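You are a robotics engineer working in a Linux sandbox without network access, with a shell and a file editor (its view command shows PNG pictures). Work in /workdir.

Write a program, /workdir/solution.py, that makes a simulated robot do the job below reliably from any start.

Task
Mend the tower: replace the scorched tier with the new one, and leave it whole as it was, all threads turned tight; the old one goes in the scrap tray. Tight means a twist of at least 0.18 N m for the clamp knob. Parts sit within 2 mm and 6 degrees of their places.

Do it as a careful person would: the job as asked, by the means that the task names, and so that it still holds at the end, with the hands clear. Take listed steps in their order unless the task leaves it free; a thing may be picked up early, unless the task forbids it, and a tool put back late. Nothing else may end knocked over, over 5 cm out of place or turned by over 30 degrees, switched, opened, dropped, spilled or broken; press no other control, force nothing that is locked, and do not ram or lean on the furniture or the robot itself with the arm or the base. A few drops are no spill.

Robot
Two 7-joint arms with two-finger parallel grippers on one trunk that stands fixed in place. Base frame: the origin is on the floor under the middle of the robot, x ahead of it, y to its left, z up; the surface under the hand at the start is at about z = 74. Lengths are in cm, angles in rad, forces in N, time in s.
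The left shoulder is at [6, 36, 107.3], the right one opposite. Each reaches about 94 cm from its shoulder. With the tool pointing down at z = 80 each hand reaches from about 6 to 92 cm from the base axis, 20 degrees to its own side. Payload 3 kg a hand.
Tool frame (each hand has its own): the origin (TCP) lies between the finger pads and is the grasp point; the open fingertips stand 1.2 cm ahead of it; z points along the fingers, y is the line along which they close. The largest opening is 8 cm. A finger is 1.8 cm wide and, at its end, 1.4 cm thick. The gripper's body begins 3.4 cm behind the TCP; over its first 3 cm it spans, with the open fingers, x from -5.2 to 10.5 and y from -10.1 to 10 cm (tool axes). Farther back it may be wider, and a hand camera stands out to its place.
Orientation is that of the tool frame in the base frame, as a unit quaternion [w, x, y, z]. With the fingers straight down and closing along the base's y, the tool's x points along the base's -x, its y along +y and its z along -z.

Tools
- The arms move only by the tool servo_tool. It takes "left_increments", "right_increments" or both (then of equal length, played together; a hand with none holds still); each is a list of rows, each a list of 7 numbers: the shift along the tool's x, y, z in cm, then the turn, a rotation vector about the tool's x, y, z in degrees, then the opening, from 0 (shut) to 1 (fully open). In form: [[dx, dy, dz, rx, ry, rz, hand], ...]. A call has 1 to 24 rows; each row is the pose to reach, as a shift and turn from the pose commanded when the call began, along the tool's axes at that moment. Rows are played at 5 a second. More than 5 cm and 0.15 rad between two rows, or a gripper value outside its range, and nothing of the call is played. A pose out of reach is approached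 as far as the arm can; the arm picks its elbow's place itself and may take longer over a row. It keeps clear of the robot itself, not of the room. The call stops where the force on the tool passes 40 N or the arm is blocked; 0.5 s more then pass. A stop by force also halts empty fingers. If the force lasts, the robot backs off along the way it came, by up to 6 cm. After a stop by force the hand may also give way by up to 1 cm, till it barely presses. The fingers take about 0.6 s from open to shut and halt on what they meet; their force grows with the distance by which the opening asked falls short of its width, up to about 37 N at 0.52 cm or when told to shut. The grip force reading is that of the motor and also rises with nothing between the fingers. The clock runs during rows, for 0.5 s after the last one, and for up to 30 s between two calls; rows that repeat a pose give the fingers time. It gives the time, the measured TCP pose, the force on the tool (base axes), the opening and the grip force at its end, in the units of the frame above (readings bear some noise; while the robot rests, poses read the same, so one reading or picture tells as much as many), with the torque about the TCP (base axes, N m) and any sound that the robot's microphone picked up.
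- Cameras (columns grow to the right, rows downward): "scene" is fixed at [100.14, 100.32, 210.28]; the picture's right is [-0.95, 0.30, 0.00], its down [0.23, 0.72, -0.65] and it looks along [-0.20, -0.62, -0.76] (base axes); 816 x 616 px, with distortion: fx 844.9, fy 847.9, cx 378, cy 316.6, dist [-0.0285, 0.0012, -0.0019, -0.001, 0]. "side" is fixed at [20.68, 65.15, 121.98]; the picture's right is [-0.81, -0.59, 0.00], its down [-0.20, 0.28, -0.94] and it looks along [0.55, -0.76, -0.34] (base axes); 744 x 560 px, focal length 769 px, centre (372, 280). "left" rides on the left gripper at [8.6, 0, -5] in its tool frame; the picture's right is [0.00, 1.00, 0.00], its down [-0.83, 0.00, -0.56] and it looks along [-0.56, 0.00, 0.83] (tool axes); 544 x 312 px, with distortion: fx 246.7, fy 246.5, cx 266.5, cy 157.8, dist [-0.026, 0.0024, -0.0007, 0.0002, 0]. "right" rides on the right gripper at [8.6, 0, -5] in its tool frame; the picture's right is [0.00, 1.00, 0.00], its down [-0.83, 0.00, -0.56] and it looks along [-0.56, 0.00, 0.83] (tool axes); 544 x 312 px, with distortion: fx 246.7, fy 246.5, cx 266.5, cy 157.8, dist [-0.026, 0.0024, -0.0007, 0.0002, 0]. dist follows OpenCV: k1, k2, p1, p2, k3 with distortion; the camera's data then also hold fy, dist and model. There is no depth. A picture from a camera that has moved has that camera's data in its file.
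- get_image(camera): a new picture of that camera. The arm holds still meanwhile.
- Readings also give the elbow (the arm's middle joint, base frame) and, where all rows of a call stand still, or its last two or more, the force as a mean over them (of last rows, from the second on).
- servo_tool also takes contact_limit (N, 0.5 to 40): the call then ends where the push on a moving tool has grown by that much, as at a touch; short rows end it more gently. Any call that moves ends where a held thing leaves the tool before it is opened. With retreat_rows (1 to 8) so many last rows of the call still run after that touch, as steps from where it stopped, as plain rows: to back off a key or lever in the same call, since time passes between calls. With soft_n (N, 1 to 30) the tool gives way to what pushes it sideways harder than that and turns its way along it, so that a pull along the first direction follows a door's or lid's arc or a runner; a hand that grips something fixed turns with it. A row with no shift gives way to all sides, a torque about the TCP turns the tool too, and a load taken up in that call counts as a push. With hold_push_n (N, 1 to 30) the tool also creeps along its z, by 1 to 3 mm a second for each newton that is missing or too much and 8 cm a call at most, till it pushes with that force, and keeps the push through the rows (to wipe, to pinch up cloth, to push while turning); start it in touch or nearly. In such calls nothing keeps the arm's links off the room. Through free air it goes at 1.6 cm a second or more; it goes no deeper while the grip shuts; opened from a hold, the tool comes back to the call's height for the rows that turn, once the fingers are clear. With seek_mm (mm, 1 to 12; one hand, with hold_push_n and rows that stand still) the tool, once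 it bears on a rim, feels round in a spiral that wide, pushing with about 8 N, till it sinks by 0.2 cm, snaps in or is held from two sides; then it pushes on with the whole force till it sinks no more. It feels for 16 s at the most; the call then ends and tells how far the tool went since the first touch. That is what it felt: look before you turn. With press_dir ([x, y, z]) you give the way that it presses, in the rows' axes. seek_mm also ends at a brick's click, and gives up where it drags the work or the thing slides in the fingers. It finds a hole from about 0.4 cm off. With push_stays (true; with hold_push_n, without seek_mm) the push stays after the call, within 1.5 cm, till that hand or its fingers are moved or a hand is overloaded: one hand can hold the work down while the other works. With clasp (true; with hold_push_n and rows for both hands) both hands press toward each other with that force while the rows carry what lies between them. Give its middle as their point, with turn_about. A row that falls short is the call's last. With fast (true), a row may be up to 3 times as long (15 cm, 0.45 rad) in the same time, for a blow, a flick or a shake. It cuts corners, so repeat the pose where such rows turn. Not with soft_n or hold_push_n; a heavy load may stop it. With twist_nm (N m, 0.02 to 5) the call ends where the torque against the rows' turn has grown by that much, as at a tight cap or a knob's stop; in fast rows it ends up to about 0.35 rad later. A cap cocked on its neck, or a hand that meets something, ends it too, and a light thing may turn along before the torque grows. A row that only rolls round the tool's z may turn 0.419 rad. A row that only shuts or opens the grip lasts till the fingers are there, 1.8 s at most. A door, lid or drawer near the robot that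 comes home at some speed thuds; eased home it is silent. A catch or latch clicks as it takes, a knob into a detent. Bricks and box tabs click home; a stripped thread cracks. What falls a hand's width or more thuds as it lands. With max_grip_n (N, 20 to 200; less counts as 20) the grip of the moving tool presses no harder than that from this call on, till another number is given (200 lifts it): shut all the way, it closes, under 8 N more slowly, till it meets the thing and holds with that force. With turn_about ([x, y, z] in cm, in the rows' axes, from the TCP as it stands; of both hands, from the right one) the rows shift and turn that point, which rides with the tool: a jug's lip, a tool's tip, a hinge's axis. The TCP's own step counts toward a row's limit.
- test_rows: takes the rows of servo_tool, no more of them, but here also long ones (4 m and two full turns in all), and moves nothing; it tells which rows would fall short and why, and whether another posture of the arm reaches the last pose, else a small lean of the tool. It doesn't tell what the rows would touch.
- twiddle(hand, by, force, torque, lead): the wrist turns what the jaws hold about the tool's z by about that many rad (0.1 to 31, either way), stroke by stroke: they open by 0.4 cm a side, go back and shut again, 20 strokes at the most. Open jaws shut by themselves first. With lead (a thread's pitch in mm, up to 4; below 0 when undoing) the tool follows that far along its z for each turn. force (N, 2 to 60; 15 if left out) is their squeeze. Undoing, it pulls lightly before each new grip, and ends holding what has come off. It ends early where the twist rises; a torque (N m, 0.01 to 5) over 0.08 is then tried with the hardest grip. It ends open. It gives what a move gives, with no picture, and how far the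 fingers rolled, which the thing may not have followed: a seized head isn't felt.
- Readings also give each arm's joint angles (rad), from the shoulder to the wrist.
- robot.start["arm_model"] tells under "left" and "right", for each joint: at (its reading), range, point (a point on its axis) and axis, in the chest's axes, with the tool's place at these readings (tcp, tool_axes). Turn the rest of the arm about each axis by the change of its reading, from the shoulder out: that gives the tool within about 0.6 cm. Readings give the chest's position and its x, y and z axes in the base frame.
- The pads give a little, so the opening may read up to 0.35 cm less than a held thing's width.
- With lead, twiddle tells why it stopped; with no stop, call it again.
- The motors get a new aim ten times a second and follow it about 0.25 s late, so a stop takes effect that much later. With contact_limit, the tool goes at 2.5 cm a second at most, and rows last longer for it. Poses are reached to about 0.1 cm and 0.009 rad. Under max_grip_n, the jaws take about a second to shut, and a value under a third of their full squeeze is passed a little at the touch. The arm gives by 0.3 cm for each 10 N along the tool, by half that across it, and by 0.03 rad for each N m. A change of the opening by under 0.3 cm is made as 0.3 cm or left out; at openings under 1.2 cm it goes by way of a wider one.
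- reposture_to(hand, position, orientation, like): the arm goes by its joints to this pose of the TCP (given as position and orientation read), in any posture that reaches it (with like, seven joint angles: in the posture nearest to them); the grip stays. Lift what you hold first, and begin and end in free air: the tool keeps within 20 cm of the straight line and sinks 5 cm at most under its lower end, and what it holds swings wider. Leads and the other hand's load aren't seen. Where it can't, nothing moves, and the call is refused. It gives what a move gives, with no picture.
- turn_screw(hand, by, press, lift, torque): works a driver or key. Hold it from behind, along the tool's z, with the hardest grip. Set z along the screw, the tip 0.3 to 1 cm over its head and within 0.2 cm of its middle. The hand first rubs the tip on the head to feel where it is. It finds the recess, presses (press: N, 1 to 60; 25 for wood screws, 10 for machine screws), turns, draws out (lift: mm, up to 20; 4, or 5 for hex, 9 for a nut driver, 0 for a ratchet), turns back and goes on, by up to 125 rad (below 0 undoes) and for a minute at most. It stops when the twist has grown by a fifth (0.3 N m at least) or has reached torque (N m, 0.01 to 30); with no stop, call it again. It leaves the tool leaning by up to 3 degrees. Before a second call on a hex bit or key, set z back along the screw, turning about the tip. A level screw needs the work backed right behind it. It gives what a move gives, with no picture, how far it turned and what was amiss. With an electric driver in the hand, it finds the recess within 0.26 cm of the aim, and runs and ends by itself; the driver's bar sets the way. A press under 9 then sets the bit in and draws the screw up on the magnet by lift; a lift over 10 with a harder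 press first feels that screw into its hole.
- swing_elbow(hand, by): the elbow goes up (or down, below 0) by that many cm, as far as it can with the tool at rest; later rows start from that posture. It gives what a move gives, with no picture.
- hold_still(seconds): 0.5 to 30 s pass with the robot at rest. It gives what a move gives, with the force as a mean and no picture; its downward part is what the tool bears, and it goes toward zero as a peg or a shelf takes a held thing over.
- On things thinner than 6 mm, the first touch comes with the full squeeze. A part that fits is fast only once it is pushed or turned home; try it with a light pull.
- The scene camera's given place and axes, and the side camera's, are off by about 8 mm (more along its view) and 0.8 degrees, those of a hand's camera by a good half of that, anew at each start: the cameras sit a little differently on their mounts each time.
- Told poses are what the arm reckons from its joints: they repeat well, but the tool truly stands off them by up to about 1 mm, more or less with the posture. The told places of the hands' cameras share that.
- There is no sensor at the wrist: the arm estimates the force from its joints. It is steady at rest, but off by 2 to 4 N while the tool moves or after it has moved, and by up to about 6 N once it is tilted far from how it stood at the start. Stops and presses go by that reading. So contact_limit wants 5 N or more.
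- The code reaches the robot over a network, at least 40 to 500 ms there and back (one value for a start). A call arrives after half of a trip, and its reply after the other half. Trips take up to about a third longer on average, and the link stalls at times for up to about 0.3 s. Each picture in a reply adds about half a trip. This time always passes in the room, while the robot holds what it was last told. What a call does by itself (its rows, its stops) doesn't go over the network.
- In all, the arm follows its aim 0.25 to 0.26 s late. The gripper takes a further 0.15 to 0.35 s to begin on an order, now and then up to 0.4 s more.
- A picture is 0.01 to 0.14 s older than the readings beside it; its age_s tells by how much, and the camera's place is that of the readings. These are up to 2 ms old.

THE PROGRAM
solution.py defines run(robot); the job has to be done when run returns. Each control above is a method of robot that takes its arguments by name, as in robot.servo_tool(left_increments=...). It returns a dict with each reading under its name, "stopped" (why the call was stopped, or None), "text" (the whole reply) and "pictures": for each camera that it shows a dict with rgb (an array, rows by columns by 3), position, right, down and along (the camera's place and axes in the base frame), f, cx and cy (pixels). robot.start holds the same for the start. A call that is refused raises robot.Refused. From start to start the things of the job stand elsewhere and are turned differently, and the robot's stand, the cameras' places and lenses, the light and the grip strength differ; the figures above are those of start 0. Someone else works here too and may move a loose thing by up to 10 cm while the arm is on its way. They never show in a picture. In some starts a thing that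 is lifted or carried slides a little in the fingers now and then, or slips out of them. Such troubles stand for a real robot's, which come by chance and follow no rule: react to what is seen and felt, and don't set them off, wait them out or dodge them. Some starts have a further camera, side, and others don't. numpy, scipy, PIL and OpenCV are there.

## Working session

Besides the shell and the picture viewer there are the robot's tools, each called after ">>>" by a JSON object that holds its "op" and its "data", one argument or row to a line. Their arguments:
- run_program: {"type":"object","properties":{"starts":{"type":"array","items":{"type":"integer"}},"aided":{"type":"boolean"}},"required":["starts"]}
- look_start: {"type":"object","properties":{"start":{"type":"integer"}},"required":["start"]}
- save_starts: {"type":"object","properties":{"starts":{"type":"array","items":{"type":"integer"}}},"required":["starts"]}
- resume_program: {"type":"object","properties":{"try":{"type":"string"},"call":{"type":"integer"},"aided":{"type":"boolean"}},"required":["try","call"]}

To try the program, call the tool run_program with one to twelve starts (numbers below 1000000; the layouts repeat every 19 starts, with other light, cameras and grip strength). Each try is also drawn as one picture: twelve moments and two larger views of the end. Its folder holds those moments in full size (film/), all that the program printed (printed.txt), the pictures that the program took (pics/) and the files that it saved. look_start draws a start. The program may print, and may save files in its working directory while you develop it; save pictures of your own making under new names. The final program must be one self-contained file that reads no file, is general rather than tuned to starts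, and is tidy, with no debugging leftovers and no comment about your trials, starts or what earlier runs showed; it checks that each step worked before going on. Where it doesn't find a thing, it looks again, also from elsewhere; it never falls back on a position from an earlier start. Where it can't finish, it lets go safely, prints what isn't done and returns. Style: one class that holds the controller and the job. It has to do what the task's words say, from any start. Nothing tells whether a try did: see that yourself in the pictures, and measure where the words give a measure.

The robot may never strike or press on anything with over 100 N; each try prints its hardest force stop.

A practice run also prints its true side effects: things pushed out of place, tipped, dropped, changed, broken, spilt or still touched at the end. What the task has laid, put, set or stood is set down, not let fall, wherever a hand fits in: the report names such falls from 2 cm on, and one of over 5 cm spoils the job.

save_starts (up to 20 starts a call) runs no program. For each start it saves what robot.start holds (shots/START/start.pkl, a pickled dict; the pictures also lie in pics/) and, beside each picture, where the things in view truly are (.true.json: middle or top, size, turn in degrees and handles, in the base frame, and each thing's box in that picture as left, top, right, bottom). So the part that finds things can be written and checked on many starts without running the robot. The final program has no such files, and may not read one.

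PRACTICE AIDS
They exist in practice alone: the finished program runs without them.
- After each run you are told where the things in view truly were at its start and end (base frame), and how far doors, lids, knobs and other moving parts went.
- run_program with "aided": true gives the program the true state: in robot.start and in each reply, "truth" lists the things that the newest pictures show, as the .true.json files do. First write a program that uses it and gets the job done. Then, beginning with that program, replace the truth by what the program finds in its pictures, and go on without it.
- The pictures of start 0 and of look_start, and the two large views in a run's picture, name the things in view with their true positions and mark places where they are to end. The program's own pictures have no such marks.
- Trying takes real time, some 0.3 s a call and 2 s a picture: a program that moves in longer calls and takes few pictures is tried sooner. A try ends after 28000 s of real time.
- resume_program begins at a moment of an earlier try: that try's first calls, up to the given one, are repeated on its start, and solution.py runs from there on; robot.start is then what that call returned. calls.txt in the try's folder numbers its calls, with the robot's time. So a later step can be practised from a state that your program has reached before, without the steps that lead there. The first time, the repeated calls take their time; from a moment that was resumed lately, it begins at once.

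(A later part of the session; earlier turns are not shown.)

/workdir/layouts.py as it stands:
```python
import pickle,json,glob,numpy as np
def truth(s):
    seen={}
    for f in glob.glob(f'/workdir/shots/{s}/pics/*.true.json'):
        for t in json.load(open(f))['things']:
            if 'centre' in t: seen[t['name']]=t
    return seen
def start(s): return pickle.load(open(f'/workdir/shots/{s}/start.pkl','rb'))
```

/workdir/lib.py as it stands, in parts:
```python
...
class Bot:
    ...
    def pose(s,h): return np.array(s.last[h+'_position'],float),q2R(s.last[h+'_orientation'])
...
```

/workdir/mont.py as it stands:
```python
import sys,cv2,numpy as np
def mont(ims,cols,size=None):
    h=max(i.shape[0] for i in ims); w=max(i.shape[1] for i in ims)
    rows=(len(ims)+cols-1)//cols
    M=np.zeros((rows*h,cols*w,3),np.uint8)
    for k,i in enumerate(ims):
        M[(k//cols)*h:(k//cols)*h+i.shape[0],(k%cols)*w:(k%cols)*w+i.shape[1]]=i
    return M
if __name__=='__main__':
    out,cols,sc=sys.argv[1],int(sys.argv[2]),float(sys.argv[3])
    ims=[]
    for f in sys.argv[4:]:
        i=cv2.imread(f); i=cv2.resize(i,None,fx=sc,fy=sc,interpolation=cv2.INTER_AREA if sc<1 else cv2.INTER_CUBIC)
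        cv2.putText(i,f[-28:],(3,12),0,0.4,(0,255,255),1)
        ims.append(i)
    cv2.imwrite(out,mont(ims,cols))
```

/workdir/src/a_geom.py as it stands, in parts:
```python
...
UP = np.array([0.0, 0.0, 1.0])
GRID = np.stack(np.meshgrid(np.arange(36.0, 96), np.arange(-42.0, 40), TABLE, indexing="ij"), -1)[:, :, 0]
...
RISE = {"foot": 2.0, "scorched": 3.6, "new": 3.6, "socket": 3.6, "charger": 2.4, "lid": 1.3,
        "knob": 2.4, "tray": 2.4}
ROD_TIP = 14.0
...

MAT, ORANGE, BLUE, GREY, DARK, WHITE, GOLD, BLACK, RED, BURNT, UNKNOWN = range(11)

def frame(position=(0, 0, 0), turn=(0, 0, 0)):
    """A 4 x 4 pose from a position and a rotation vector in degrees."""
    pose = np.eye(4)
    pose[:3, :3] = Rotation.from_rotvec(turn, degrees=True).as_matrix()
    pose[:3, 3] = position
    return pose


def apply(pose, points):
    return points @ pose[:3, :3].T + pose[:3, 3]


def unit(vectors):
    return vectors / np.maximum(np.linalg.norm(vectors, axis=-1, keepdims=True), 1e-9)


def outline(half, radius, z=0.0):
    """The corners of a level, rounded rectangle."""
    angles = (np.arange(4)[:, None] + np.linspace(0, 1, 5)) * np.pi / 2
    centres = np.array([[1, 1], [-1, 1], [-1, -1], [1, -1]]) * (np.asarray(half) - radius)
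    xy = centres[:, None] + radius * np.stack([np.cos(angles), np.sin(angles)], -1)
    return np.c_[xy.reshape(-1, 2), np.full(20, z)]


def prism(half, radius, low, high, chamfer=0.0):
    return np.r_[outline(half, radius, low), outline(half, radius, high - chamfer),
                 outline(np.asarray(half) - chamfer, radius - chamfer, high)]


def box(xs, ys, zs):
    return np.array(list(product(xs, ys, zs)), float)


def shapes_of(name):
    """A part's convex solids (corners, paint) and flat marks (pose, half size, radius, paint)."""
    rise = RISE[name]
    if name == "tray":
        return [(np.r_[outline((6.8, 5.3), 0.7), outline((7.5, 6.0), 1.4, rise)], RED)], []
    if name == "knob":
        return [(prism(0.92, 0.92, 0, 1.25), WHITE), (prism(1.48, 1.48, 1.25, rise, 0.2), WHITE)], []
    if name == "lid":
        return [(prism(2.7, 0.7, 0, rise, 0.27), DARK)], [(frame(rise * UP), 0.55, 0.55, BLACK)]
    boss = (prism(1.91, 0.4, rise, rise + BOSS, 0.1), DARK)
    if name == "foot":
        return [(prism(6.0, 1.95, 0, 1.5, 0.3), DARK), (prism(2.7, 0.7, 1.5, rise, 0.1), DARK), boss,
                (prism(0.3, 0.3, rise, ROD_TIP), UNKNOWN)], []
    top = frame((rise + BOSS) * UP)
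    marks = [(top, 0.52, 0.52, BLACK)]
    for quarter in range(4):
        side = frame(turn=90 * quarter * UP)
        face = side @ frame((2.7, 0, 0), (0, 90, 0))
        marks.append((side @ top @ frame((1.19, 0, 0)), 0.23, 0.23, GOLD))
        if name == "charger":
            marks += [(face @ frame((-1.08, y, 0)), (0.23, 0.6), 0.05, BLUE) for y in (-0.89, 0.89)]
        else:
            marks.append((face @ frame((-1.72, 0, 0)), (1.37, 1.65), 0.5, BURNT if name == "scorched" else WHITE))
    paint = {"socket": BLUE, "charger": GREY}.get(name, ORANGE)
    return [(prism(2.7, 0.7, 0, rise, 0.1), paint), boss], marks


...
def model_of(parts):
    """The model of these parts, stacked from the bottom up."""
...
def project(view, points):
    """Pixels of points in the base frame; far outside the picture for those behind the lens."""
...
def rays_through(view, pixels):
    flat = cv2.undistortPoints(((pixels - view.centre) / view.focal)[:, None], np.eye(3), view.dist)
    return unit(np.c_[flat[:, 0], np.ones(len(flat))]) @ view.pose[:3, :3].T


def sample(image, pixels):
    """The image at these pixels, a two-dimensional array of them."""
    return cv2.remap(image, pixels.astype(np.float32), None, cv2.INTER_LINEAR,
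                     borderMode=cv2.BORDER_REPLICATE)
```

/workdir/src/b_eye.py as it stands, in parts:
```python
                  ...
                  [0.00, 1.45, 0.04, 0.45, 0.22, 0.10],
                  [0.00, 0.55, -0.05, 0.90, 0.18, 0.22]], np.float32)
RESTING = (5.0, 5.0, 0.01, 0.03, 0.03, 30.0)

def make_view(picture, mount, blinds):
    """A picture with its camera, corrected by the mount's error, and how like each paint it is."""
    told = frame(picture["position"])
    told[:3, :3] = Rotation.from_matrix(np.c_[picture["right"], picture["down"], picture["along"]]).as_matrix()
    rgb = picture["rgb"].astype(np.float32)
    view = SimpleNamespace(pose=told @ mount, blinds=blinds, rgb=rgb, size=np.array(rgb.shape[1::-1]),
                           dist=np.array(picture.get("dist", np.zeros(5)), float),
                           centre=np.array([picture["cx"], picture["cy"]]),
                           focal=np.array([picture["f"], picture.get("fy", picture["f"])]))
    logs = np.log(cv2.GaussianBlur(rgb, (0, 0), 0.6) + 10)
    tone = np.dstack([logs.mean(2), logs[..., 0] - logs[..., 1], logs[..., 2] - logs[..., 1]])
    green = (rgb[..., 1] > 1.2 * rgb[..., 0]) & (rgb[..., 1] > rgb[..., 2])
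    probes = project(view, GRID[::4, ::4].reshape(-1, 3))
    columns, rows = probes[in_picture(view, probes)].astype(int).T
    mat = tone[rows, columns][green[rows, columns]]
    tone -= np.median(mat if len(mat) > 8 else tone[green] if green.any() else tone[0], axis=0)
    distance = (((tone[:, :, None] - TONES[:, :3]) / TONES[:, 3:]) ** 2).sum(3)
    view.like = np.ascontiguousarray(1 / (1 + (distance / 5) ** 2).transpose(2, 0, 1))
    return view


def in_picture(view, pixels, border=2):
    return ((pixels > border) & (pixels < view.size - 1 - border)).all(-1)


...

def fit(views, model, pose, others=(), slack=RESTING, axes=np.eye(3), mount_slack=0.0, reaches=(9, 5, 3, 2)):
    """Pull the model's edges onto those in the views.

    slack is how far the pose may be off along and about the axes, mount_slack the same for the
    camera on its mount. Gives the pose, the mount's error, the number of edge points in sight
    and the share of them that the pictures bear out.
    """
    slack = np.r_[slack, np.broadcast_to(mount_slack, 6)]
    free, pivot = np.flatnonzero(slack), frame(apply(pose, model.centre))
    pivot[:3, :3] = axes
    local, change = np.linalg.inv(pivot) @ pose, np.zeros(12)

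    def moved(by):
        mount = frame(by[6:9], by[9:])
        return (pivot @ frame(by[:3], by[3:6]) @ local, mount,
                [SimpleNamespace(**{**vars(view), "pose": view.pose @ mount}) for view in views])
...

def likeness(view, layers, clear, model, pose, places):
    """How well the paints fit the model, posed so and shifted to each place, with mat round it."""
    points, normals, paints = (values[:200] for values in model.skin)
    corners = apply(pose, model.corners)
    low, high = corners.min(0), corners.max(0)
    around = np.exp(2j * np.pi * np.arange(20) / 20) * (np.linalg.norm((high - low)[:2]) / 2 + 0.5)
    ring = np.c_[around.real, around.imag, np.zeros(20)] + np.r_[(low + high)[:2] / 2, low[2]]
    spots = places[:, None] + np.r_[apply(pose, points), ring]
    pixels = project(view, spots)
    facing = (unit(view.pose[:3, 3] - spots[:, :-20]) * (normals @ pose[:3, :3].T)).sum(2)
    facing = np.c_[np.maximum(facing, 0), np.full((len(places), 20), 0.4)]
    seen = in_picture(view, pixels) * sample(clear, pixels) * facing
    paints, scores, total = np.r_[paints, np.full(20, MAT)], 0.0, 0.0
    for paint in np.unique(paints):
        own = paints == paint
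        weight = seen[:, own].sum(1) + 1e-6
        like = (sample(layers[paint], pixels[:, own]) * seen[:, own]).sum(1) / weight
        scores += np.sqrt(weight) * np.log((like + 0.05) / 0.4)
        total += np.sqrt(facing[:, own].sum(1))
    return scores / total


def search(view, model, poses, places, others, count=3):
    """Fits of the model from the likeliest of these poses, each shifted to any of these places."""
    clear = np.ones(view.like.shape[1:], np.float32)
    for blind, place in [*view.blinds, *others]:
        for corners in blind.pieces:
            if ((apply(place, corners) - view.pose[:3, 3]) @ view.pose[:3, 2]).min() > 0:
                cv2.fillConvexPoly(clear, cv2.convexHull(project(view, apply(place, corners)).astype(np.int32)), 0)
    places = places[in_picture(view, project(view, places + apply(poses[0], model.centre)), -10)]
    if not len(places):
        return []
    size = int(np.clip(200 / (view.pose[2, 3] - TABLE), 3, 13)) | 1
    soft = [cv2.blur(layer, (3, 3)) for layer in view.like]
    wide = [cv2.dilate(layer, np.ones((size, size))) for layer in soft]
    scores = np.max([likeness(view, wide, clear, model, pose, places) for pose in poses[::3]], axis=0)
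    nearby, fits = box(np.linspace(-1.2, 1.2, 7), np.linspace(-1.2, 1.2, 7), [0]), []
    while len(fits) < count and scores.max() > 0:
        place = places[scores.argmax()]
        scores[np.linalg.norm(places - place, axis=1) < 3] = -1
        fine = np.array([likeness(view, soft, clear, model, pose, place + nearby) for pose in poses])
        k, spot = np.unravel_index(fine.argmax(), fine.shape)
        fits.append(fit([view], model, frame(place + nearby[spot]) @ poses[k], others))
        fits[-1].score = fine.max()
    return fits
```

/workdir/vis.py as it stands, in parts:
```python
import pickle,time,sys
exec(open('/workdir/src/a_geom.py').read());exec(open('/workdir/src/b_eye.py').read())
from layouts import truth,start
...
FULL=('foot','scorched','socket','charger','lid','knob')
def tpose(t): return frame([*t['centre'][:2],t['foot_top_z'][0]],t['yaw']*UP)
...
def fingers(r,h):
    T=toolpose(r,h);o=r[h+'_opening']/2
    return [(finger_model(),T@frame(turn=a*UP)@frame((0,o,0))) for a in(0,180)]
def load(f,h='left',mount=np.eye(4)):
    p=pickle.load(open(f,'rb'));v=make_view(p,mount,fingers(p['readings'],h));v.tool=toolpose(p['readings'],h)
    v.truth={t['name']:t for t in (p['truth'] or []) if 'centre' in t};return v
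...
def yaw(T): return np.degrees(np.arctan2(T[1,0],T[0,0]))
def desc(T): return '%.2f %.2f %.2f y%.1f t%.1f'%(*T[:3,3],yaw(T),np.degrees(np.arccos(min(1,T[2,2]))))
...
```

```bash
cd /workdir; python3 - <<'EOF'
from layouts import *
for s in range(19):
    t={**truth(s),**truth(s+19)}
    f=lambda n:'%5.1f %5.1f %4d'%(*t[n]['centre'][:2],t[n]['yaw']) if n in t else '-'
    print(s,'T',f('tower foot'),'N',f('new tier'),'S',f('scrap tray'),[ (k,v['centre'],v['size'],v['yaw']) for k,v in t.items() if k not in('tower foot','new tier','scrap tray','socket tier','charger tier','tower lid','clamp knob','scorched tier')])
EOF
python3 mont.py v/m.png 3 1 shots/{13,9,1}/pics/*left.png shots/{13,9,1}/pics/*right.png
```

```text
0 T  65.0  -0.9 -110 N  65.5 -17.1    8 S  79.5 -26.0  -90 [('tower leaflet', [88.6, 8.9, 87.3], [42.0, 19.3, 26.5], -96.0)]
1 T  67.6   8.6  -92 N  79.7   0.1  109 S  73.5 -18.2  -21 [('thin pin', [67.0, 56.0, 77.7], [0.9, 0.9, 6.7], -90.0)]
2 T  67.3  11.0  -87 N  76.2  -3.9   36 S  79.5 -21.0  -90 [('thin pin', [67.0, 56.0, 77.7], [0.9, 0.9, 6.7], -90.0), ('thick earth pin', [67.0, 62.0, 77.7], [1.1, 1.1, 6.7], -90.0)]
3 T  55.1   0.6 -121 N  49.8 -16.3 -125 S  69.5 -26.0  -90 []
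4 T  69.7   9.9 -157 N  74.9  -2.7  -80 S  79.5 -21.0  -90 [('thin pin', [67.0, 56.0, 77.7], [0.9, 0.9, 6.7], -90.0), ('thick earth pin', [67.0, 62.0, 77.7], [1.1, 1.1, 6.7], -90.0), ('clamp ring', [78.5, 53.8, 75.0], [2.7, 2.7, 1.2], -90.0), ('pin holder', [67.0, 62.0, 75.4], [16.4, 5.2, 2.8], -90.0)]
5 T  65.4   2.2 -102 N  62.5 -11.3 -139 S  79.5 -16.0  -90 []
6 T  54.5  11.4  -70 N  70.6   5.9   92 S  74.5 -16.0  -90 [('tower leaflet', [88.7, 15.3, 87.3], [42.0, 19.3, 26.5], -86.0), ('thin pin', [62.0, 61.0, 77.7], [0.9, 0.9, 6.7], -90.0)]
7 T  66.2  12.4 -168 N  69.2 -17.7  173 S  81.8 -11.9   83 [('thin pin', [72.0, 59.0, 77.7], [0.9, 0.9, 6.7], -90.0)]
8 T  64.8  20.1  -94 N  64.0  -4.8  -19 S  79.5 -16.0  -90 [('thin pin', [67.0, 64.0, 77.7], [0.9, 0.9, 6.7], -90.0), ('thick earth pin', [67.0, 67.0, 77.7], [1.1, 1.1, 6.7], -90.0), ('clamp ring', [78.5, 58.8, 75.0], [2.7, 2.7, 1.2], -90.0), ('tower leaflet', [94.6, 17.3, 87.3], [42.0, 19.3, 26.5], -90.0)]
9 T  57.7  13.4 -129 N  43.0   2.7  171 S  65.0 -13.5 -130 [('thin pin', [57.0, 64.0, 77.7], [0.9, 0.9, 6.7], -90.0), ('clamp ring', [68.5, 58.8, 75.0], [2.7, 2.7, 1.2], -90.0), ('thick earth pin', [57.0, 67.0, 77.7], [1.1, 1.1, 6.7], -90.0), ('pin holder', [57.0, 67.0, 75.4], [16.4, 5.2, 2.8], -90.0), ('cable seal', [68.5, 64.0, 75.3], [2.1, 2.1, 1.8], -90.0)]
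10 T  63.2  11.1  -49 N  62.4  -8.9 -133 S  74.5 -16.0  -90 [('tower leaflet', [93.0, 0.0, 87.3], [42.0, 19.3, 26.5], -89.0)]
11 T  62.6  11.9  -77 N  70.8  -2.4  -94 S  79.5 -16.0  -90 [('thin pin', [67.0, 61.0, 77.7], [0.9, 0.9, 6.7], -90.0)]
12 T  74.7  14.0 -101 N  57.2   0.5 -101 S  82.0  -5.8    2 [('thin pin', [72.0, 56.0, 77.7], [0.9, 0.9, 6.7], -90.0)]
13 T  82.1  12.8   -5 N  67.3   9.3 -107 S  63.0  -6.5  159 [('thin pin', [72.0, 70.0, 77.7], [0.9, 0.9, 6.7], -90.0), ('thick earth pin', [72.0, 67.0, 77.7], [1.1, 1.1, 6.7], -90.0), ('pin holder', [72.0, 67.0, 75.4], [16.4, 5.2, 2.8], -90.0)]
14 T  61.2  14.1 -126 N  57.4  -9.1   48 S  69.5 -16.0  -90 [('thin pin', [57.0, 70.0, 77.7], [0.9, 0.9, 6.7], -90.0), ('tower leaflet', [88.0, 5.7, 87.3], [42.0, 19.3, 26.5], -90.0), ('thick earth pin', [57.0, 67.0, 77.7], [1.1, 1.1, 6.7], -90.0), ('clamp ring', [68.5, 58.8, 75.0], [2.7, 2.7, 1.2], -90.0), ('cable seal', [68.5, 64.0, 75.3], [2.1, 2.1, 1.8], -90.0), ('pin holder', [57.0, 67.0, 75.4], [16.4, 5.2, 2.8], -90.0)]
15 T  69.6  17.2  -50 N  63.0   4.0   84 S  74.5 -16.0  -90 [('tower leaflet', [95.4, -1.1, 87.3], [42.0, 19.3, 26.5], -96.0), ('thin pin', [62.0, 61.0, 77.7], [0.9, 0.9, 6.7], -90.0)]
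16 T  72.1   7.1  -56 N  65.2 -15.4   15 S  79.5 -21.0  -90 []
17 T  67.9   4.8  -18 N  53.8  -6.1  161 S  79.5 -26.0  -90 [('thin pin', [67.0, 54.0, 77.7], [0.9, 0.9, 6.7], -90.0), ('tower leaflet', [98.1, 8.0, 87.3], [42.0, 19.3, 26.5], -93.0), ('clamp ring', [78.5, 48.8, 75.0], [2.7, 2.7, 1.2], -90.0)]
18 T  65.2   3.6 -151 N  77.5 -21.3  -98 S  83.8  -6.0  177 [('thin pin', [72.0, 60.0, 77.7], [0.9, 0.9, 6.7], -90.0), ('thick earth pin', [72.0, 57.0, 77.7], [1.1, 1.1, 6.7], -90.0), ('pin holder', [72.0, 57.0, 75.4], [16.4, 5.2, 2.8], -90.0), ('clamp ring', [83.5, 48.8, 75.0], [2.7, 2.7, 1.2], -90.0)]
```

View /workdir/v/m.png

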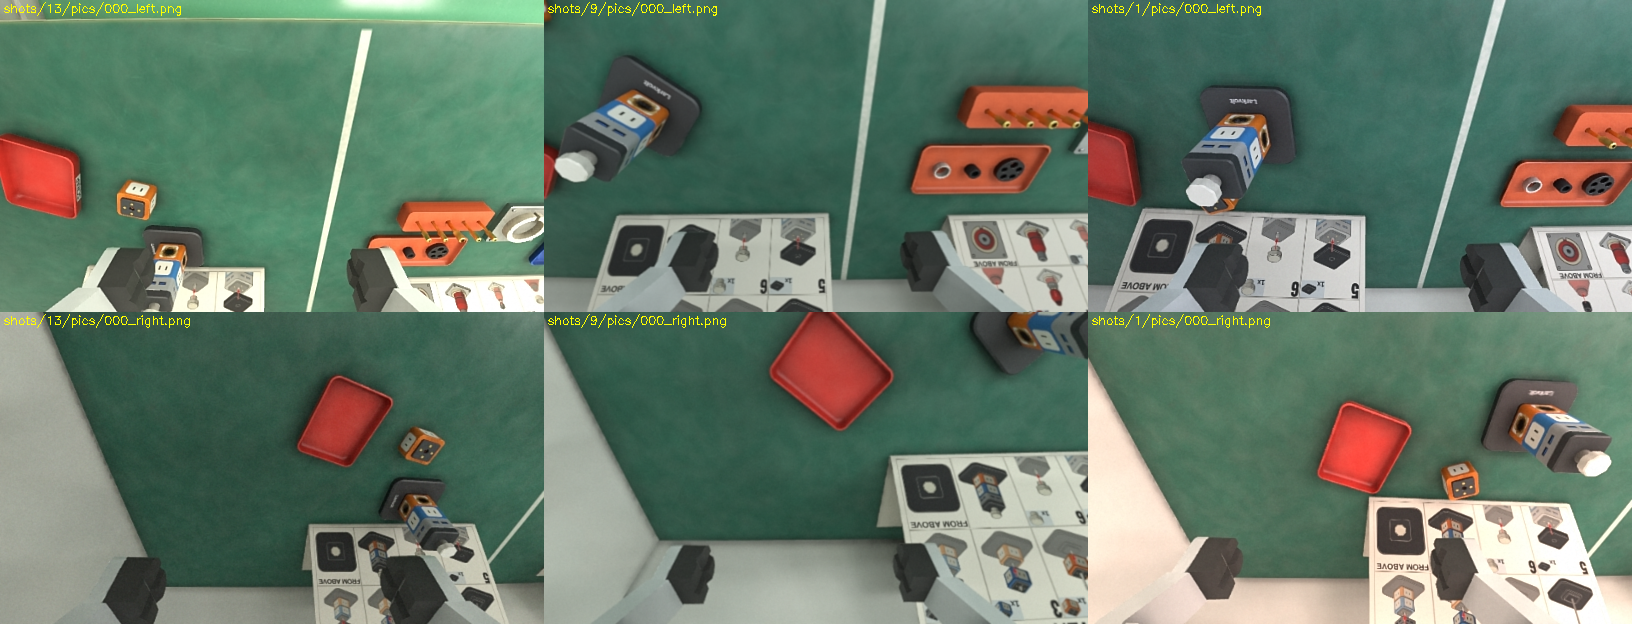

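```bash
cd /workdir; cat > t3.py <<'EOF'
from vis import *
d=start(0);v=make_view(d['pictures']['scene'],np.eye(4),[])
T=frame((88.6,8.9,74),(0,0,-6))
for px,z in(((234,244),100.5),((256,436),100.5),((356,503),74.2),((248,522),74.1)):
    r=rays_through(v,np.array([px],float))[0];p=v.pose[:3,3]+r*(z-v.pose[2,3])/r[2];print(apply(np.linalg.inv(T),p))
EOF
python3 t3.py
python3 - <<'EOF'
s=open('src/a_geom.py').read()
s=s.replace('"knob": 2.4, "tray": 2.4}','"knob": 2.4, "tray": 2.4, "leaflet": 26.5}')
s=s.replace('''    if name == "knob":
        return [(prism(0.92''','''    if name == "leaflet":
        sheet = np.r_[box((0, 0.3), (-21, 21), [0]), box((13.8, 14.1), (-21, 21), [rise])]
        return [(sheet, PRINT), (box((0.3, 19.3), (-21, 21), (0, 0.1)), UNKNOWN)], []
    if name == "knob":
        return [(prism(0.92''')
s=s.replace("RED, BURNT, UNKNOWN = range(11)","RED, BURNT, PRINT, UNKNOWN = range(12)")
open('src/a_geom.py','w').write(s)
s=open('src/b_eye.py').read()
s=s.replace("[0.00, 0.55, -0.05, 0.90, 0.18, 0.22]]","[0.00, 0.55, -0.05, 0.90, 0.18, 0.22],\n                  [0.65, 0.45, 0.08, 0.70, 0.10, 0.10]]")
s=s.replace('''    corners = apply(pose, model.corners)
    low, high = corners.min(0), corners.max(0)
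    around = np.exp(2j * np.pi * np.arange(20) / 20) * (np.linalg.norm((high - low)[:2]) / 2 + 0.5)
    ring = np.c_[around.real, around.imag, np.zeros(20)] + np.r_[(low + high)[:2] / 2, low[2]]
    spots = places[:, None] + np.r_[apply(pose, points), ring]
    pixels = project(view, spots)
    facing = (unit(view.pose[:3, 3] - spots[:, :-20]) * (normals @ pose[:3, :3].T)).sum(2)
    facing = np.c_[np.maximum(facing, 0), np.full((len(places), 20), 0.4)]
    seen = in_picture(view, pixels) * sample(clear, pixels) * facing
    paints, scores, total = np.r_[paints, np.full(20, MAT)], 0.0, 0.0
''','''    low, high = model.corners.min(0), model.corners.max(0)
    ring = outline((high - low)[:2] / 2 + 1.0, min(high[:2] - low[:2]) / 4 + 1.0, low[2] - model.centre[2])
    ring = np.r_[ring[::2], (ring[4::5] + np.roll(ring, -1, 0)[4::5] * np.array([[[0.5]], [[1]], [[2]]])).reshape(-1, 3)]
''')
EOF
```

```text
[  5.32 -22.4   26.5 ]
[ 5.97 19.83 26.5 ]
[-8.99 20.14  0.2 ]
[10.32 19.9   0.1 ]
```

```bash
cd /workdir; python3 - <<'EOF'
s=open('src/a_geom.py').read()
s=s.replace("box((13.8, 14.1)","box((14.2, 14.5)")
open('src/a_geom.py','w').write(s)
s=open('src/b_eye.py').read()
s=s.replace("[0.00, 0.55, -0.05, 0.90, 0.18, 0.22]]","[0.00, 0.55, -0.05, 0.90, 0.18, 0.22],\n                  [0.65, 0.45, 0.08, 0.70, 0.10, 0.10]]")
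a=s.index("def likeness");b=s.index("    for paint in np.unique(paints):")
s=s[:a]+'''def halo(corners):
    """Points just outside a shape, with the side from which the mat is seen at each of them."""
    angles = np.radians(np.arange(0, 360, 15))
    ways, points, normals = np.c_[np.cos(angles), np.sin(angles), 0 * angles], [], []
    for level, outward in ((corners[:, 2].min(), 1), (corners[:, 2].max(), -1)):
        rim = corners[np.abs(corners[:, 2] - level) < 1.0]
        centre = np.r_[rim[:, :2].mean(0), level]
        spans = (((rim - centre) @ ways.T).max(0) + 0.7) / np.maximum(ways @ ways.T, 1e-6)
        points.append(centre + ways * spans.min(1)[:, None])
        normals.append(outward * ways + 0.3 * UP)
    return np.vstack(points), np.vstack(normals)


def likeness(view, layers, clear, model, pose, places):
    """How well the paints fit the model, posed so and shifted to each place, with mat round it."""
    points, normals, paints = (values[:200] for values in model.skin)
    ring, sides = halo(apply(pose, model.corners))
    spots = places[:, None] + np.r_[apply(pose, points), ring]
    pixels = project(view, spots)
    facing = np.maximum((unit(view.pose[:3, 3] - spots) * np.r_[normals @ pose[:3, :3].T, sides]).sum(2), 0)
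    seen = in_picture(view, pixels) * sample(clear, pixels) * facing
    paints, scores, total = np.r_[paints, np.full(len(ring), MAT)], 0.0, 0.0
'''+s[b:]
s=s.replace('''    scores = np.max([likeness(view, wide, clear, model, pose, places) for pose in poses[::3]], axis=0)
''','''    wide[MAT], wide[RED], wide[PRINT] = soft[MAT], soft[RED], soft[PRINT]
    scores = np.max([likeness(view, wide, clear, model, pose, places) for pose in poses[::3]], axis=0)
''')
s=s.replace("def make_view(picture, mount, blinds):","def make_view(picture, mount, doubt, blinds):").replace("blinds=blinds, rgb=rgb,","doubt=doubt, blinds=blinds, rgb=rgb,")
s=s.replace("axes=np.eye(3), mount_slack=0.0, reaches","axes=np.eye(3), reaches").replace("np.broadcast_to(mount_slack, 6)","np.full(6, views[0].doubt)")
open('src/b_eye.py','w').write(s)
s=open('vis.py').read()
s=s.replace("mount=np.eye(4)):\n    p=pickle","mount=np.eye(4),doubt=.4):\n    p=pickle").replace("make_view(p,mount,fingers","make_view(p,mount,doubt,fingers")
open('vis.py','w').write(s)
EOF
cat > t2.py <<'EOF'
from vis import *
R={}
for s in range(int(sys.argv[2]),38,int(sys.argv[1])):
    d=start(s);t={**truth(s%19),**truth(s%19+19)};t0=time.time();line=[]
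    for h in('left','right'):
      view=make_view(d['pictures'][h],np.eye(4),.4,fingers(d,h))
      out=[];others=[]
      for parts,nm,per in((FULL,'tower foot',90),(('tray',),'scrap tray',180),(('new',),'new tier',90)):
        m=model_of(parts);P=GRID.reshape(-1,3)
        fs=search(view,m,[frame(turn=a*UP) for a in range(0,per,10)],P,others,3)
        T=tpose(t[nm]);ok=lambda f:np.linalg.norm(f.pose[:2,3]-T[:2,3])<2 and abs((yaw(f.pose)-yaw(T)+per/2)%per-per/2)<6
        g=[f for f in fs if ok(f)];b=[f for f in fs if not ok(f)]
        o=lambda l:(lambda f:(f.count,f.support,f.score))(max(l,key=lambda f:f.support)) if l else (0,0,0)
        if g: others.append((m,g[0].pose))
        R.setdefault(nm,[]).append((s,h,o(g),o(b)))
      fs=search(view,model_of(('leaflet',)),[frame(turn=a*UP) for a in range(-12,13,3)],GRID[30:].reshape(-1,3),others,2)
      L=t.get('tower leaflet');f=max(fs,key=lambda f:f.support) if fs else None
      print(s,h[0],f and '%s n%d %.2f'%(desc(f.pose)[:-5].replace(' 74.00',''),f.count,f.support),'T %.1f %.1f %d'%(L['centre'][0]-9.65,L['centre'][1],L['yaw']+90) if L else '',end=' | ' if h=='left' else '\n')
for k,v in R.items():
    print(k,'weak',[(s,h[0],g[0],round(float(g[1]),2)) for s,h,g,b in v if g[1]<.7],'false',[(s,h[0],b[0],round(float(b[1]),2)) for s,h,g,b in v if b[1]>.5])
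EOF
(OMP_NUM_THREADS=1 timeout 570 python3 t2.py 2 0 > v/o0.txt &  OMP_NUM_THREADS=1 timeout 570 python3 t2.py 2 1 > v/o1.txt; wait); cat v/o0.txt; tail -3 v/o1.txt
```

```text
0 l 78.74 9.24 y-6.2 n206 0.94 T 78.9 8.9 -6 | 0 r 78.94 9.78 y-5.5 n118 0.99 T 78.9 8.9 -6
2 l 85.28 16.23 y-2.3 n249 0.94  | 2 r 86.06 15.90 y-1.6 n151 1.00 
4 l 91.08 -4.58 y-3.2 n153 1.00  | 4 r 91.01 -4.40 y-2.4 n187 0.92 
6 l 77.73 16.38 y2.8 n212 0.72 T 79.0 15.3 4 | 6 r 78.54 26.46 y3.5 n99 0.90 T 79.0 15.3 4
8 l 84.68 17.43 y0.2 n221 1.00 T 84.9 17.3 0 | 8 r 86.66 14.85 y0.1 n165 0.61 T 84.9 17.3 0
10 l 83.92 0.06 y0.7 n221 0.96 T 83.3 0.0 1 | 10 r 84.59 0.03 y1.2 n263 0.76 T 83.3 0.0 1
12 l 92.20 19.01 y-2.3 n143 0.50  | 12 r 91.70 9.06 y9.6 n123 0.44 
14 l 77.70 5.43 y-0.5 n152 0.95 T 78.3 5.7 0 | 14 r 78.67 5.22 y0.0 n235 0.92 T 78.3 5.7 0
16 l 90.31 14.68 y0.4 n185 0.55  | 16 r 90.17 4.59 y0.5 n212 0.88 
18 l 97.04 -3.65 y2.3 n206 0.90  | 18 r 97.11 -12.06 y1.9 n167 0.60 
20 l 86.16 5.09 y-3.2 n249 0.90  | 20 r 84.90 -1.15 y-3.1 n112 0.55 
22 l 80.94 -3.37 y-2.0 n251 0.91  | 22 r 81.22 -2.01 y-0.8 n173 0.97 
24 l 89.18 19.20 y-6.2 n185 1.00  | 24 r 91.16 36.61 y-6.1 n97 0.77 
26 l 91.38 9.52 y0.4 n145 0.99  | 26 r 91.88 9.03 y1.0 n153 1.00 
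28 l 79.76 18.49 y1.2 n195 1.00  | 28 r 80.10 27.79 y1.0 n101 1.00 
30 l 87.87 3.24 y-0.6 n197 0.91  | 30 r 88.60 25.87 y-0.3 n87 0.70 
32 l 86.87 21.33 y10.5 n99 0.12  | 32 r 89.79 9.15 y-0.5 n175 0.57 
34 l 85.82 -0.33 y-6.2 n197 1.00 T 85.8 -1.1 -6 | 34 r 84.94 0.06 y-5.8 n245 0.90 T 85.8 -1.1 -6
36 l 88.85 17.61 y-2.7 n185 0.53 T 88.4 8.0 -3 | 36 r 88.45 7.80 y-2.6 n177 1.00 T 88.4 8.0 -3
tower foot weak [] false []
scrap tray weak [] false [(2, 'l', 94, 0.76), (4, 'l', 79, 0.78), (14, 'l', 88, 0.8), (28, 'l', 111, 0.58), (34, 'l', 128, 0.51)]
new tier weak [] false []
tower foot weak [(25, 'r', 0, 0.0)] false [(31, 'r', 392, 0.58)]
scrap tray weak [(9, 'l', 0, 0.0), (17, 'l', 0, 0.0), (27, 'l', 0, 0.0), (33, 'l', 0, 0.0), (37, 'r', 0, 0.0)] false [(5, 'l', 111, 0.63), (11, 'l', 94, 0.59), (13, 'l', 102, 0.58), (15, 'l', 94, 0.66), (17, 'l', 78, 0.82), (23, 'l', 103, 0.61), (25, 'l', 123, 0.52), (27, 'l', 87, 0.71), (37, 'r', 164, 0.96)]
new tier weak [(1, 'l', 0, 0.0), (3, 'r', 0, 0.0), (9, 'l', 0, 0.0), (9, 'r', 0, 0.0), (17, 'l', 0, 0.0), (33, 'l', 0, 0.0)] false []
```

```bash
cd /workdir
python3 - <<'EOF'
from layouts import *
import pickle,glob
d=start(8)
for h in('left','right'):
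    print(h,{k:v for k,v in d['arm_model'][h].items()})
print([k for k in d]);print(d['text'][:1500])
for f in sorted(glob.glob('runs/008_start8/*.pkl'))[::2]:
    r=pickle.load(open(f,'rb'))['readings'];print(r['left_position'],r['left_orientation'],r['left_joint angles'])
EOF
```

```text
left {'at': [0.02705, -0.34715, 0.03002, 2.32635, 0.01117, 1.16221, 0.05079], 'range': [[-2.86234, 2.86234], [-1.72788, 1.72788], [-2.86234, 2.86234], [0.10472, 3.03687], [-2.86234, 2.86234], [-0.57596, 3.12414], [-3.64774, 2.07694]], 'point': [[6.0, 36.0, 0.0], [6.0, 36.0, 0.0], [-4.75, 36.29, 29.71], [3.0, 35.83, 32.52], [41.46, 33.78, 24.84], [41.46, 33.78, 24.84], [50.25, 33.33, 14.14]], 'axis': [[0.0, 0.0, -1.0], [0.0271, 0.9996, 0.0], [0.3402, -0.0092, -0.9403], [0.0554, 0.9984, 0.0102], [-0.9165, 0.0467, 0.3973], [0.0509, 0.9987, -0.0001], [-0.0001, 0.0001, 1.0]], 'slides': [False, False, False, False, False, False, False], 'tcp': [50.25, 33.33, 4.14], 'tool_axes': [[-1.0, 0.0001, -0.0001], [0.0001, 1.0, -0.0001], [0.0001, -0.0001, -1.0]]}
right {'at': [0.39183, -0.08866, 0.08936, 2.1944, 0.00995, 1.03568, 0.47578], 'range': [[-2.86234, 2.86234], [-1.72788, 1.72788], [-2.86234, 2.86234], [0.10472, 3.03687], [-2.86234, 2.86234], [-0.57596, 3.12414], [-3.64774, 2.07694]], 'point': [[6.0, -36.0, 0.0], [6.0, -36.0, 0.0], [3.41, -37.07, 31.48], [10.7, -33.26, 32.2], [43.76, -16.12, 19.71], [43.76, -16.12, 19.71], [51.57, -12.09, 9.01]], 'axis': [[0.0, 0.0, 1.0], [-0.382, 0.9242, 0.0], [-0.0818, -0.0338, 0.9961], [-0.4626, 0.8865, -0.0079], [0.7644, 0.3943, -0.5101], [-0.4581, 0.8889, 0.0006], [-0.0004, 0.0005, -1.0]], 'slides': [False, False, False, False, False, False, False], 'tcp': [51.57, -12.08, -0.99], 'tool_axes': [[-1.0, 0.0, 0.0004], [0.0, 1.0, 0.0005], [-0.0004, 0.0005, -1.0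]]}
['stopped', 'text', 'time', 'left_position', 'left_orientation', 'left_ft_force', 'left_torque', 'left_opening', 'left_finger_force', 'left_joint angles', 'left_elbow', 'right_position', 'right_orientation', 'right_ft_force', 'right_torque', 'right_opening', 'right_finger_force', 'right_joint angles', 'right_elbow', 'chest position', 'chest axes', 'pictures', 'arm_model']
time: 0.0
left_position: [50.26, 33.33, 111.43]
left_orientation: [0.0, 0.0, 1.0, 0.0]
left_ft_force: [0.0, 0.0, 0.0]
left_torque: [0.0, 0.0, 0.0]
left_opening: 8.01
left_finger_force: 0.0
left_joint angles: [0.028, -0.347, 0.03, 2.327, 0.01, 1.162, 0.051]
left_elbow: [2.99, 35.81, 139.79]
right_position: [51.59, -12.1, 106.32]
right_orientation: [0.0, 0.0, 1.0, 0.0]
right_ft_force: [0.0, 0.0, 0.0]
right_torque: [0.0, 0.0, 0.0]
right_opening: 8.01
right_finger_force: 0.1
right_joint angles: [0.393, -0.089, 0.089, 2.194, 0.01, 1.035, 0.476]
right_elbow: [10.71, -33.31, 139.49]
chest position: [-0.01, -0.0, 107.3]
chest axes: [[1.0, -0.0002, 0.0], [0.0002, 1.0, 0.0], [0.0, 0.0, 1.0]]
[64.7, 20.18, 93.21] [0.002, 0.839, -0.545, 0.001] [0.771, 0.396, -0.539, 1.977, 0.276, 0.838, 2.07]
[65.61, 32.01, 95.02] [-0.364, -0.589, 0.636, -0.342] [0.471, 0.66, -0.819, 1.817, 1.337, 1.709, 0.672]
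[64.96, 21.34, 82.17] [-0.366, -0.592, 0.633, -0.339] [0.552, 0.834, -0.651, 1.843, 1.543, 1.517, 0.586]
[64.81, 21.43, 92.54] [-0.367, -0.591, 0.632, -0.341] [0.634, 0.628, -0.756, 1.911, 1.44, 1.545, 0.71]
[46.41, 35.97, 81.99] [-0.366, -0.591, 0.633, -0.342] [0.489, 0.614, -0.838, 2.354, 1.281, 1.569, 0.197]
[65.34, 27.15, 81.03] [-0.365, -0.591, 0.635, -0.34] [0.449, 0.888, -0.661, 1.791, 1.494, 1.581, 0.541]
[64.91, 21.18, 78.71] [-0.363, -0.592, 0.635, -0.339] [0.524, 0.902, -0.609, 1.808, 1.571, 1.496, 0.55]
[64.83, 21.06, 92.5] [-0.364, -0.592, 0.634, -0.341] [0.604, 0.602, -0.705, 1.916, 1.419, 1.504, 0.714]
[65.46, 29.12, 92.43] [-0.367, -0.59, 0.633, -0.342] [0.48, 0.667, -0.754, 1.848, 1.367, 1.639, 0.661]
[65.48, 29.14, 92.42] [-0.366, -0.591, 0.632, -0.343] [0.48, 0.665, -0.754, 1.848, 1.367, 1.637, 0.663]
```

```bash
cd /workdir; grep -rh "fall short" runs/*/printed.txt | head -8 | cut -c1-600; grep -l test_rows runs/*/solution.py; cat runs/013_start8/calls.txt | head -12 | cut -c1-200; cat runs/009_start8/printed.txt | cut -c1-260 | head -40
```

```text
{'stopped': None, 'text': 'left hand would fall short: row 2 (row 2: the arm is stretched; short by 12.2 cm and 0.0 rad; no clear posture reaches the last pose from here)', 'left hand would fall short': 'row 2 (row 2: the arm is stretched; short by 12.2 cm and 0.0 rad; no clear posture reaches the last pose from here)', 'truth': [{'name': 'tower foot', 'centre': [74.7, 14.0, 81.0], 'size': [12.0, 12.0, 14.0], 'yaw': -101.0, 'tilt': 0, 'foot_top_z': [74.0, 88.0]}, {'name': 'new tier', 'centre': [57.2, 0.5, 76.0], 'size': [5.4, 5.4, 4.1], 'yaw': -101.0, 'tilt': 0, 'foot_top_z': [74.0, 78.1]}, {'
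runs/002_start12/solution.py
1 3.5 s servo_tool
2 6.6 s servo_tool
3 7.8 s servo_tool
4 14.2 s servo_tool
5 20.3 s servo_tool
6 26.7 s servo_tool
7 32.9 s servo_tool
8 39.0 s servo_tool
9 45.4 s servo_tool
10 51.8 s servo_tool
11 58.0 s servo_tool
12 64.4 s servo_tool
grip 135 [64.86, 21.01, 78.72] [-1.1, 0.9, 0.1] 5.37  [([64.8, 20.1, 78.1], -94.0, 0)] ["left joints allow a turn about the tool's z of: [4.189, -1.396]"]
lift 139 [64.83, 21.16, 92.46] [-2.1, 1.4, -2.0] 5.37  [([64.7, 20.3, 91.8], -94.0, 0), ([64.8, 20.1, 81.0], -94.0, 0)] ["left joints allow a turn about the tool's z of: [4.363, -1.222]"]
back 140 [65.2, 26.08, 92.55] [-1.4, -0.2, -0.3] 5.37  [([65.2, 25.2, 91.9], -94.0, 0)] ["left joints allow a turn about the tool's z of: [4.363, -1.396]"]
back 142 [65.52, 30.11, 83.95] [-3.0, 1.2, 0.2] 5.37  [([65.5, 29.2, 83.3], -94.0, 0)] ["left joints allow a turn about the tool's z of: [4.189, -1.396]"]
over 158 [65.12, 21.1, 92.0] [-2.7, -0.8, 0.4] 5.37  [([65.1, 20.2, 91.4], -94.0, 0), ([64.8, 20.1, 81.0], -94.0, 0)] ["left joints allow a turn about the tool's z of: [4.363, -1.222]"]
in 160 [65.12, 21.08, 90.11] [-2.3, 0.8, 0.3] 5.37 stopped in row 2 (left hand): the force on the tool changed  [([65.0, 20.1, 89.4], -94.0, 0), ([64.8, 20.1, 81.0], -94.0, 0)] ["left joints allow a turn about the tool's z of: [4.363, -1.396]"]
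in 162 [65.11, 21.09, 90.11] [-2.8, 1.0, 0.7] 5.37 stopped in row 1 (left hand): the force on the tool changed  [([65.0, 20.1, 89.4], -94.0, 0), ([64.8, 20.1, 81.0], -94.0, 0)] ["left joints allow a turn about the tool's z of: [4.363, -1.396]"]
over 164 [64.88, 21.27, 92.02] [-1.5, 1.5, -2.6] 5.37  [([64.8, 20.3, 91.4], -94.0, 1), ([64.8, 20.1, 81.0], -94.0, 0)] ["left joints allow a turn about the tool's z of: [4.363, -1.222]"]
in 166 [64.86, 21.26, 90.1] [-0.5, 0.9, 0.9] 5.37 stopped in row 2 (left hand): the force on the tool changed  [([64.8, 20.3, 89.4], -94.0, 0), ([64.8, 20.1, 81.0], -94.0, 0)] ["left joints allow a turn about the tool's z of: [4.363, -1.396]"]
in 167 [64.81, 21.18, 88.98] [-2.1, -2.0, 1.9] 5.37 stopped in row 1 (left hand): the force on the tool changed  [([64.8, 20.2, 88.3], -94.0, 0), ([64.8, 20.1, 81.0], -94.0, 0)] ["left joints allow a turn about the tool's z of: [4.189, -1.396]"]
left 170 [65.37, 27.1, 82.99] [-1.6, 0.6, 1.0] 7.97  [([64.7, 20.1, 78.0], -92.0, 0), ([64.8, 20.1, 81.0], -94.0, 0)] ["left joints allow a turn about the tool's z of: [4.189, -1.396]"]
lift 180 [46.01, 31.5, 91.94] [-2.6, 0.5, -3.4] 5.37  [([45.9, 30.2, 91.4], -94.0, 1), ([45.9, 30.2, 96.0], -95.0, 1)] ["left joints allow a turn about the tool's z of: [4.014, -1.571]"]
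over 183 [64.82, 21.36, 92.09] [-4.1, 0.6, -1.3] 5.37  [([64.7, 20.0, 91.6], -93.0, 1), ([64.7, 20.1, 96.2], -94.0, 1)] ["left joints allow a turn about the tool's z of: [4.363, -1.222]"]
in 185 [64.84, 21.39, 88.77] [-0.9, 1.8, -1.5] 5.37 stopped in row 2 (left hand): the force on the tool changed  [([64.8, 20.0, 88.3], -93.0, 1), ([64.7, 20.1, 91.3], -94.0, 1), ([64.7, 20.1, 92.9], -94.0, 1), ([64.8, 20.1, 81.0], -94.0, 0)] ["left joints allo
left 188 [65.35, 28.1, 85.96] [-2.3, 0.8, 1.0] 7.97  [([64.7, 20.1, 81.6], -94.0, 0), ([64.7, 20.1, 84.6], -95.0, 0), ([64.7, 20.0, 86.2], -96.0, 0), ([64.8, 20.1, 81.0], -94.0, 0)] ["left joints allow a turn about the tool's z of: [4.189, -1.396]"]
lift 199 [37.99, 8.07, 93.02] [0.4, 0.2, -0.7] 2.91  [([37.9, 8.0, 92.2], 25.0, 0)] ["left joints allow a turn about the tool's z of: [6.283, -0.175]"]
over 202 [64.97, 20.01, 92.01] [-1.7, -0.5, -0.8] 2.91  [([64.9, 20.0, 91.2], 35.0, 0)] ["left joints allow a turn about the tool's z of: [5.236, -1.222]"]
on 204 [64.85, 20.08, 89.98] [-0.6, 0.4, -0.5] 2.91 stopped in row 2 (left hand): the force on the tool changed  [([64.8, 20.0, 89.2], 35.0, 0), ([64.8, 20.1, 81.0], -94.0, 0)] ["left joints allow a turn about the tool's z of: [5.236, -1.222]"]
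```

```bash
cd /workdir; cut -c1-330 runs/002_start12/printed.txt | head -30; cat runs/002_start12/solution.py | head -40; grep -h -i "rolled\|strokes" runs/014*/printed.txt | head -4 | cut -c1-500
```

```text
/workdir/runs/002_start12 ['.link', 'solution.py', 'printed.txt', 'pics']
dict_keys(['stopped', 'text', 'time', 'left_position', 'left_orientation', 'left_ft_force', 'left_torque', 'left_opening', 'left_finger_force', 'left_joint angles', 'left_elbow', 'right_position', 'right_orientation', 'right_ft_force', 'right_torque', 'right_opening', 'right_finger_force', 'right_joint angles', 'right_elbow', 'c
[{'name': 'tower foot', 'centre': [74.7, 14.0, 81.0], 'size': [12.0, 12.0, 14.0], 'yaw': -101.0, 'tilt': 0, 'foot_top_z': [74.0, 88.0]}, {'name': 'new tier', 'centre': [57.2, 0.5, 76.0], 'size': [5.4, 5.4, 4.1], 'yaw': -101.0, 'tilt': 0, 'foot_top_z': [74.0, 78.1]}, {'name': 'socket tier', 'centre': [74.7, 14.0, 81.6], 'size': [
time: 1.6
left_position: [47.97, 38.06, 103.03]
left_orientation: [-0.001, -0.014, 1.0, -0.003]
left_ft_force: [-1.1, 1.6, 0.6]
left_torque: [-0.2, -0.22, -0.08]
left_opening: 8.0
left_finger_force: 0.1
left_joint angles: [-0.002, -0.333, -0.049, 2.538, -0.012, 0.939, -0.014]
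left_elbow: [3.39, 36.4, 139.89]
right_position: [51.56, -13.18, 105.23]
right_orientation: [0.0, -0.001, 1.0, 0.0]
right_ft_force: [0.5, -2.1, -0.2]
right_torque: [0.37, 0.07, 0.14]
right_opening: 8.0
right_finger_force: 0.0
right_joint angles: [0.374, -0.093, 0.089, 2.227, 0.01, 1.005, 0.456]
right_elbow: [10.7, -33.4, 139.51]
left joints allow a turn about the tool's z of: [4.363, -2.793]
chest position: [0.0, -0.02, 107.29]
chest axes: [[1.0, 0.0001, 0.0], [-0.0001, 1.0, 0.0002], [0.0, -0.0002, 1.0]] dict_keys(['stopped', 'text', 'time', 'left_position', 'left_orientation', 'left_ft_force', 'left_torque', 'left_opening', 'left_finger_force', 'left_joint angles', 'left_elbow', 'right_position', 'right_orientation', 'right_ft_force', 'right_torque', 
taken dict_keys(['stopped', 'text', 'taken', 'truth', 'pictures'])
[5.2]  left p [47.98, 37.96, 102.96] F [1.1, 0.2, 1.2] T [-0.19, 0.08, 0.02] o 8.0 g 0.1 q [0.218, -0.344, -0.257, 2.539, -0.113, 0.939, -1.496] stop None
[8.8]  left p [48.05, 38.03, 102.94] F [-0.8, 0.6, -0.7] T [-0.07, -0.13, -0.03] o 8.0 g 0.0 q [-0.009, -0.333, -0.037, 2.541, -0.021, 0.932, 0.0] stop None
[12.1]  left p [47.96, 37.99, 103.06] F [-0.2, 1.0, 1.3] T [-0.22, -0.04, -0.05] o 8.0 g 0.0 q [-0.23, -0.342, 0.176, 2.541, 0.082, 0.937, 1.492] stop None
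{'stopped': None, 'text': 'left hand would fall short: row 2 (row 2: the arm is stretched; short by 12.2 cm and 0.0 rad; no clear posture reaches the last pose from here)', 'left hand would fall short': 'row 2 (row 2: the arm is stretched; short by 12.2 cm and 0.0 rad; no clear posture reaches the last pose from here)', 'truth':
import sys,os
sys.path.insert(0,'/workdir')
from lib import *
def run(robot):
    print(os.getcwd(), os.listdir('.'))
    b=Bot(robot)
    print(robot.start.keys())
    print(robot.start.get('truth'))
    # show the left hand side-on to the scene camera
    c=robot.start['pictures']['scene']
    p=np.array([48,38,103.])
    v=c['position']-p; v/=np.linalg.norm(v)
    rep=b.move('left',p,down_R(np.degrees(np.arctan2(v[1],v[0]))-90))
    print(rep['text'],rep.keys(),rep['pictures'].keys())
    b.pic('scene','h0')
    rep=b.r.get_image(camera='left'); print(rep['text'],rep.keys())
    rep=b.move('left',p,down_R(np.degrees(np.arctan2(v[1],v[0]))-180));b.show('left')
    b.pic('scene','h1')
    rep=b.move('left',p,down_R(np.degrees(np.arctan2(v[1],v[0]))-90));b.show('left')
    rep=b.move('left',p,down_R(np.degrees(np.arctan2(v[1],v[0]))));b.show('left')
    b.pic('scene','h2')
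    print(b.r.test_rows(left_increments=[[0,0,10,0,0,0,1],[-80,0,10,0,0,0,1]]))
tw0.12 317 [64.76, 20.15, 89.04] [0.6, -1.5, -0.7] 0.02 4.51 -0.745 the twist at the wrist rose to the torque asked for [64.8, 20.2, 88.1] 30.0 0 [64.8, 20.2] -94.0 ['fingers rolled: 5.306', 'strokes: 5']
tw0.20 331 [64.76, 20.15, 89.03] [-0.2, -0.4, 0.2] -0.06 4.52 -1.073 the twist at the wrist rose to the torque asked for [64.8, 20.2, 88.1] 9.0 0 [64.8, 20.2] -94.0 ['fingers rolled: 0.297', 'strokes: 2']
tw0.30 346 [64.75, 20.13, 89.03] [-0.6, -0.4, 0.3] -0.21 4.52 -1.491 the twist at the wrist rose to the torque asked for [64.8, 20.2, 88.1] -7.0 0 [64.8, 20.2] -94.0 ['fingers rolled: 0.297', 'strokes: 2']
tw0.40 356 [64.75, 20.16, 89.05] [-0.9, 0.5, -0.3] -0.05 4.52 -2.559  [64.8, 20.2, 88.1] -10.0 0 [64.8, 20.2] -94.0 ['fingers rolled: 1.204', 'strokes: 2']
```

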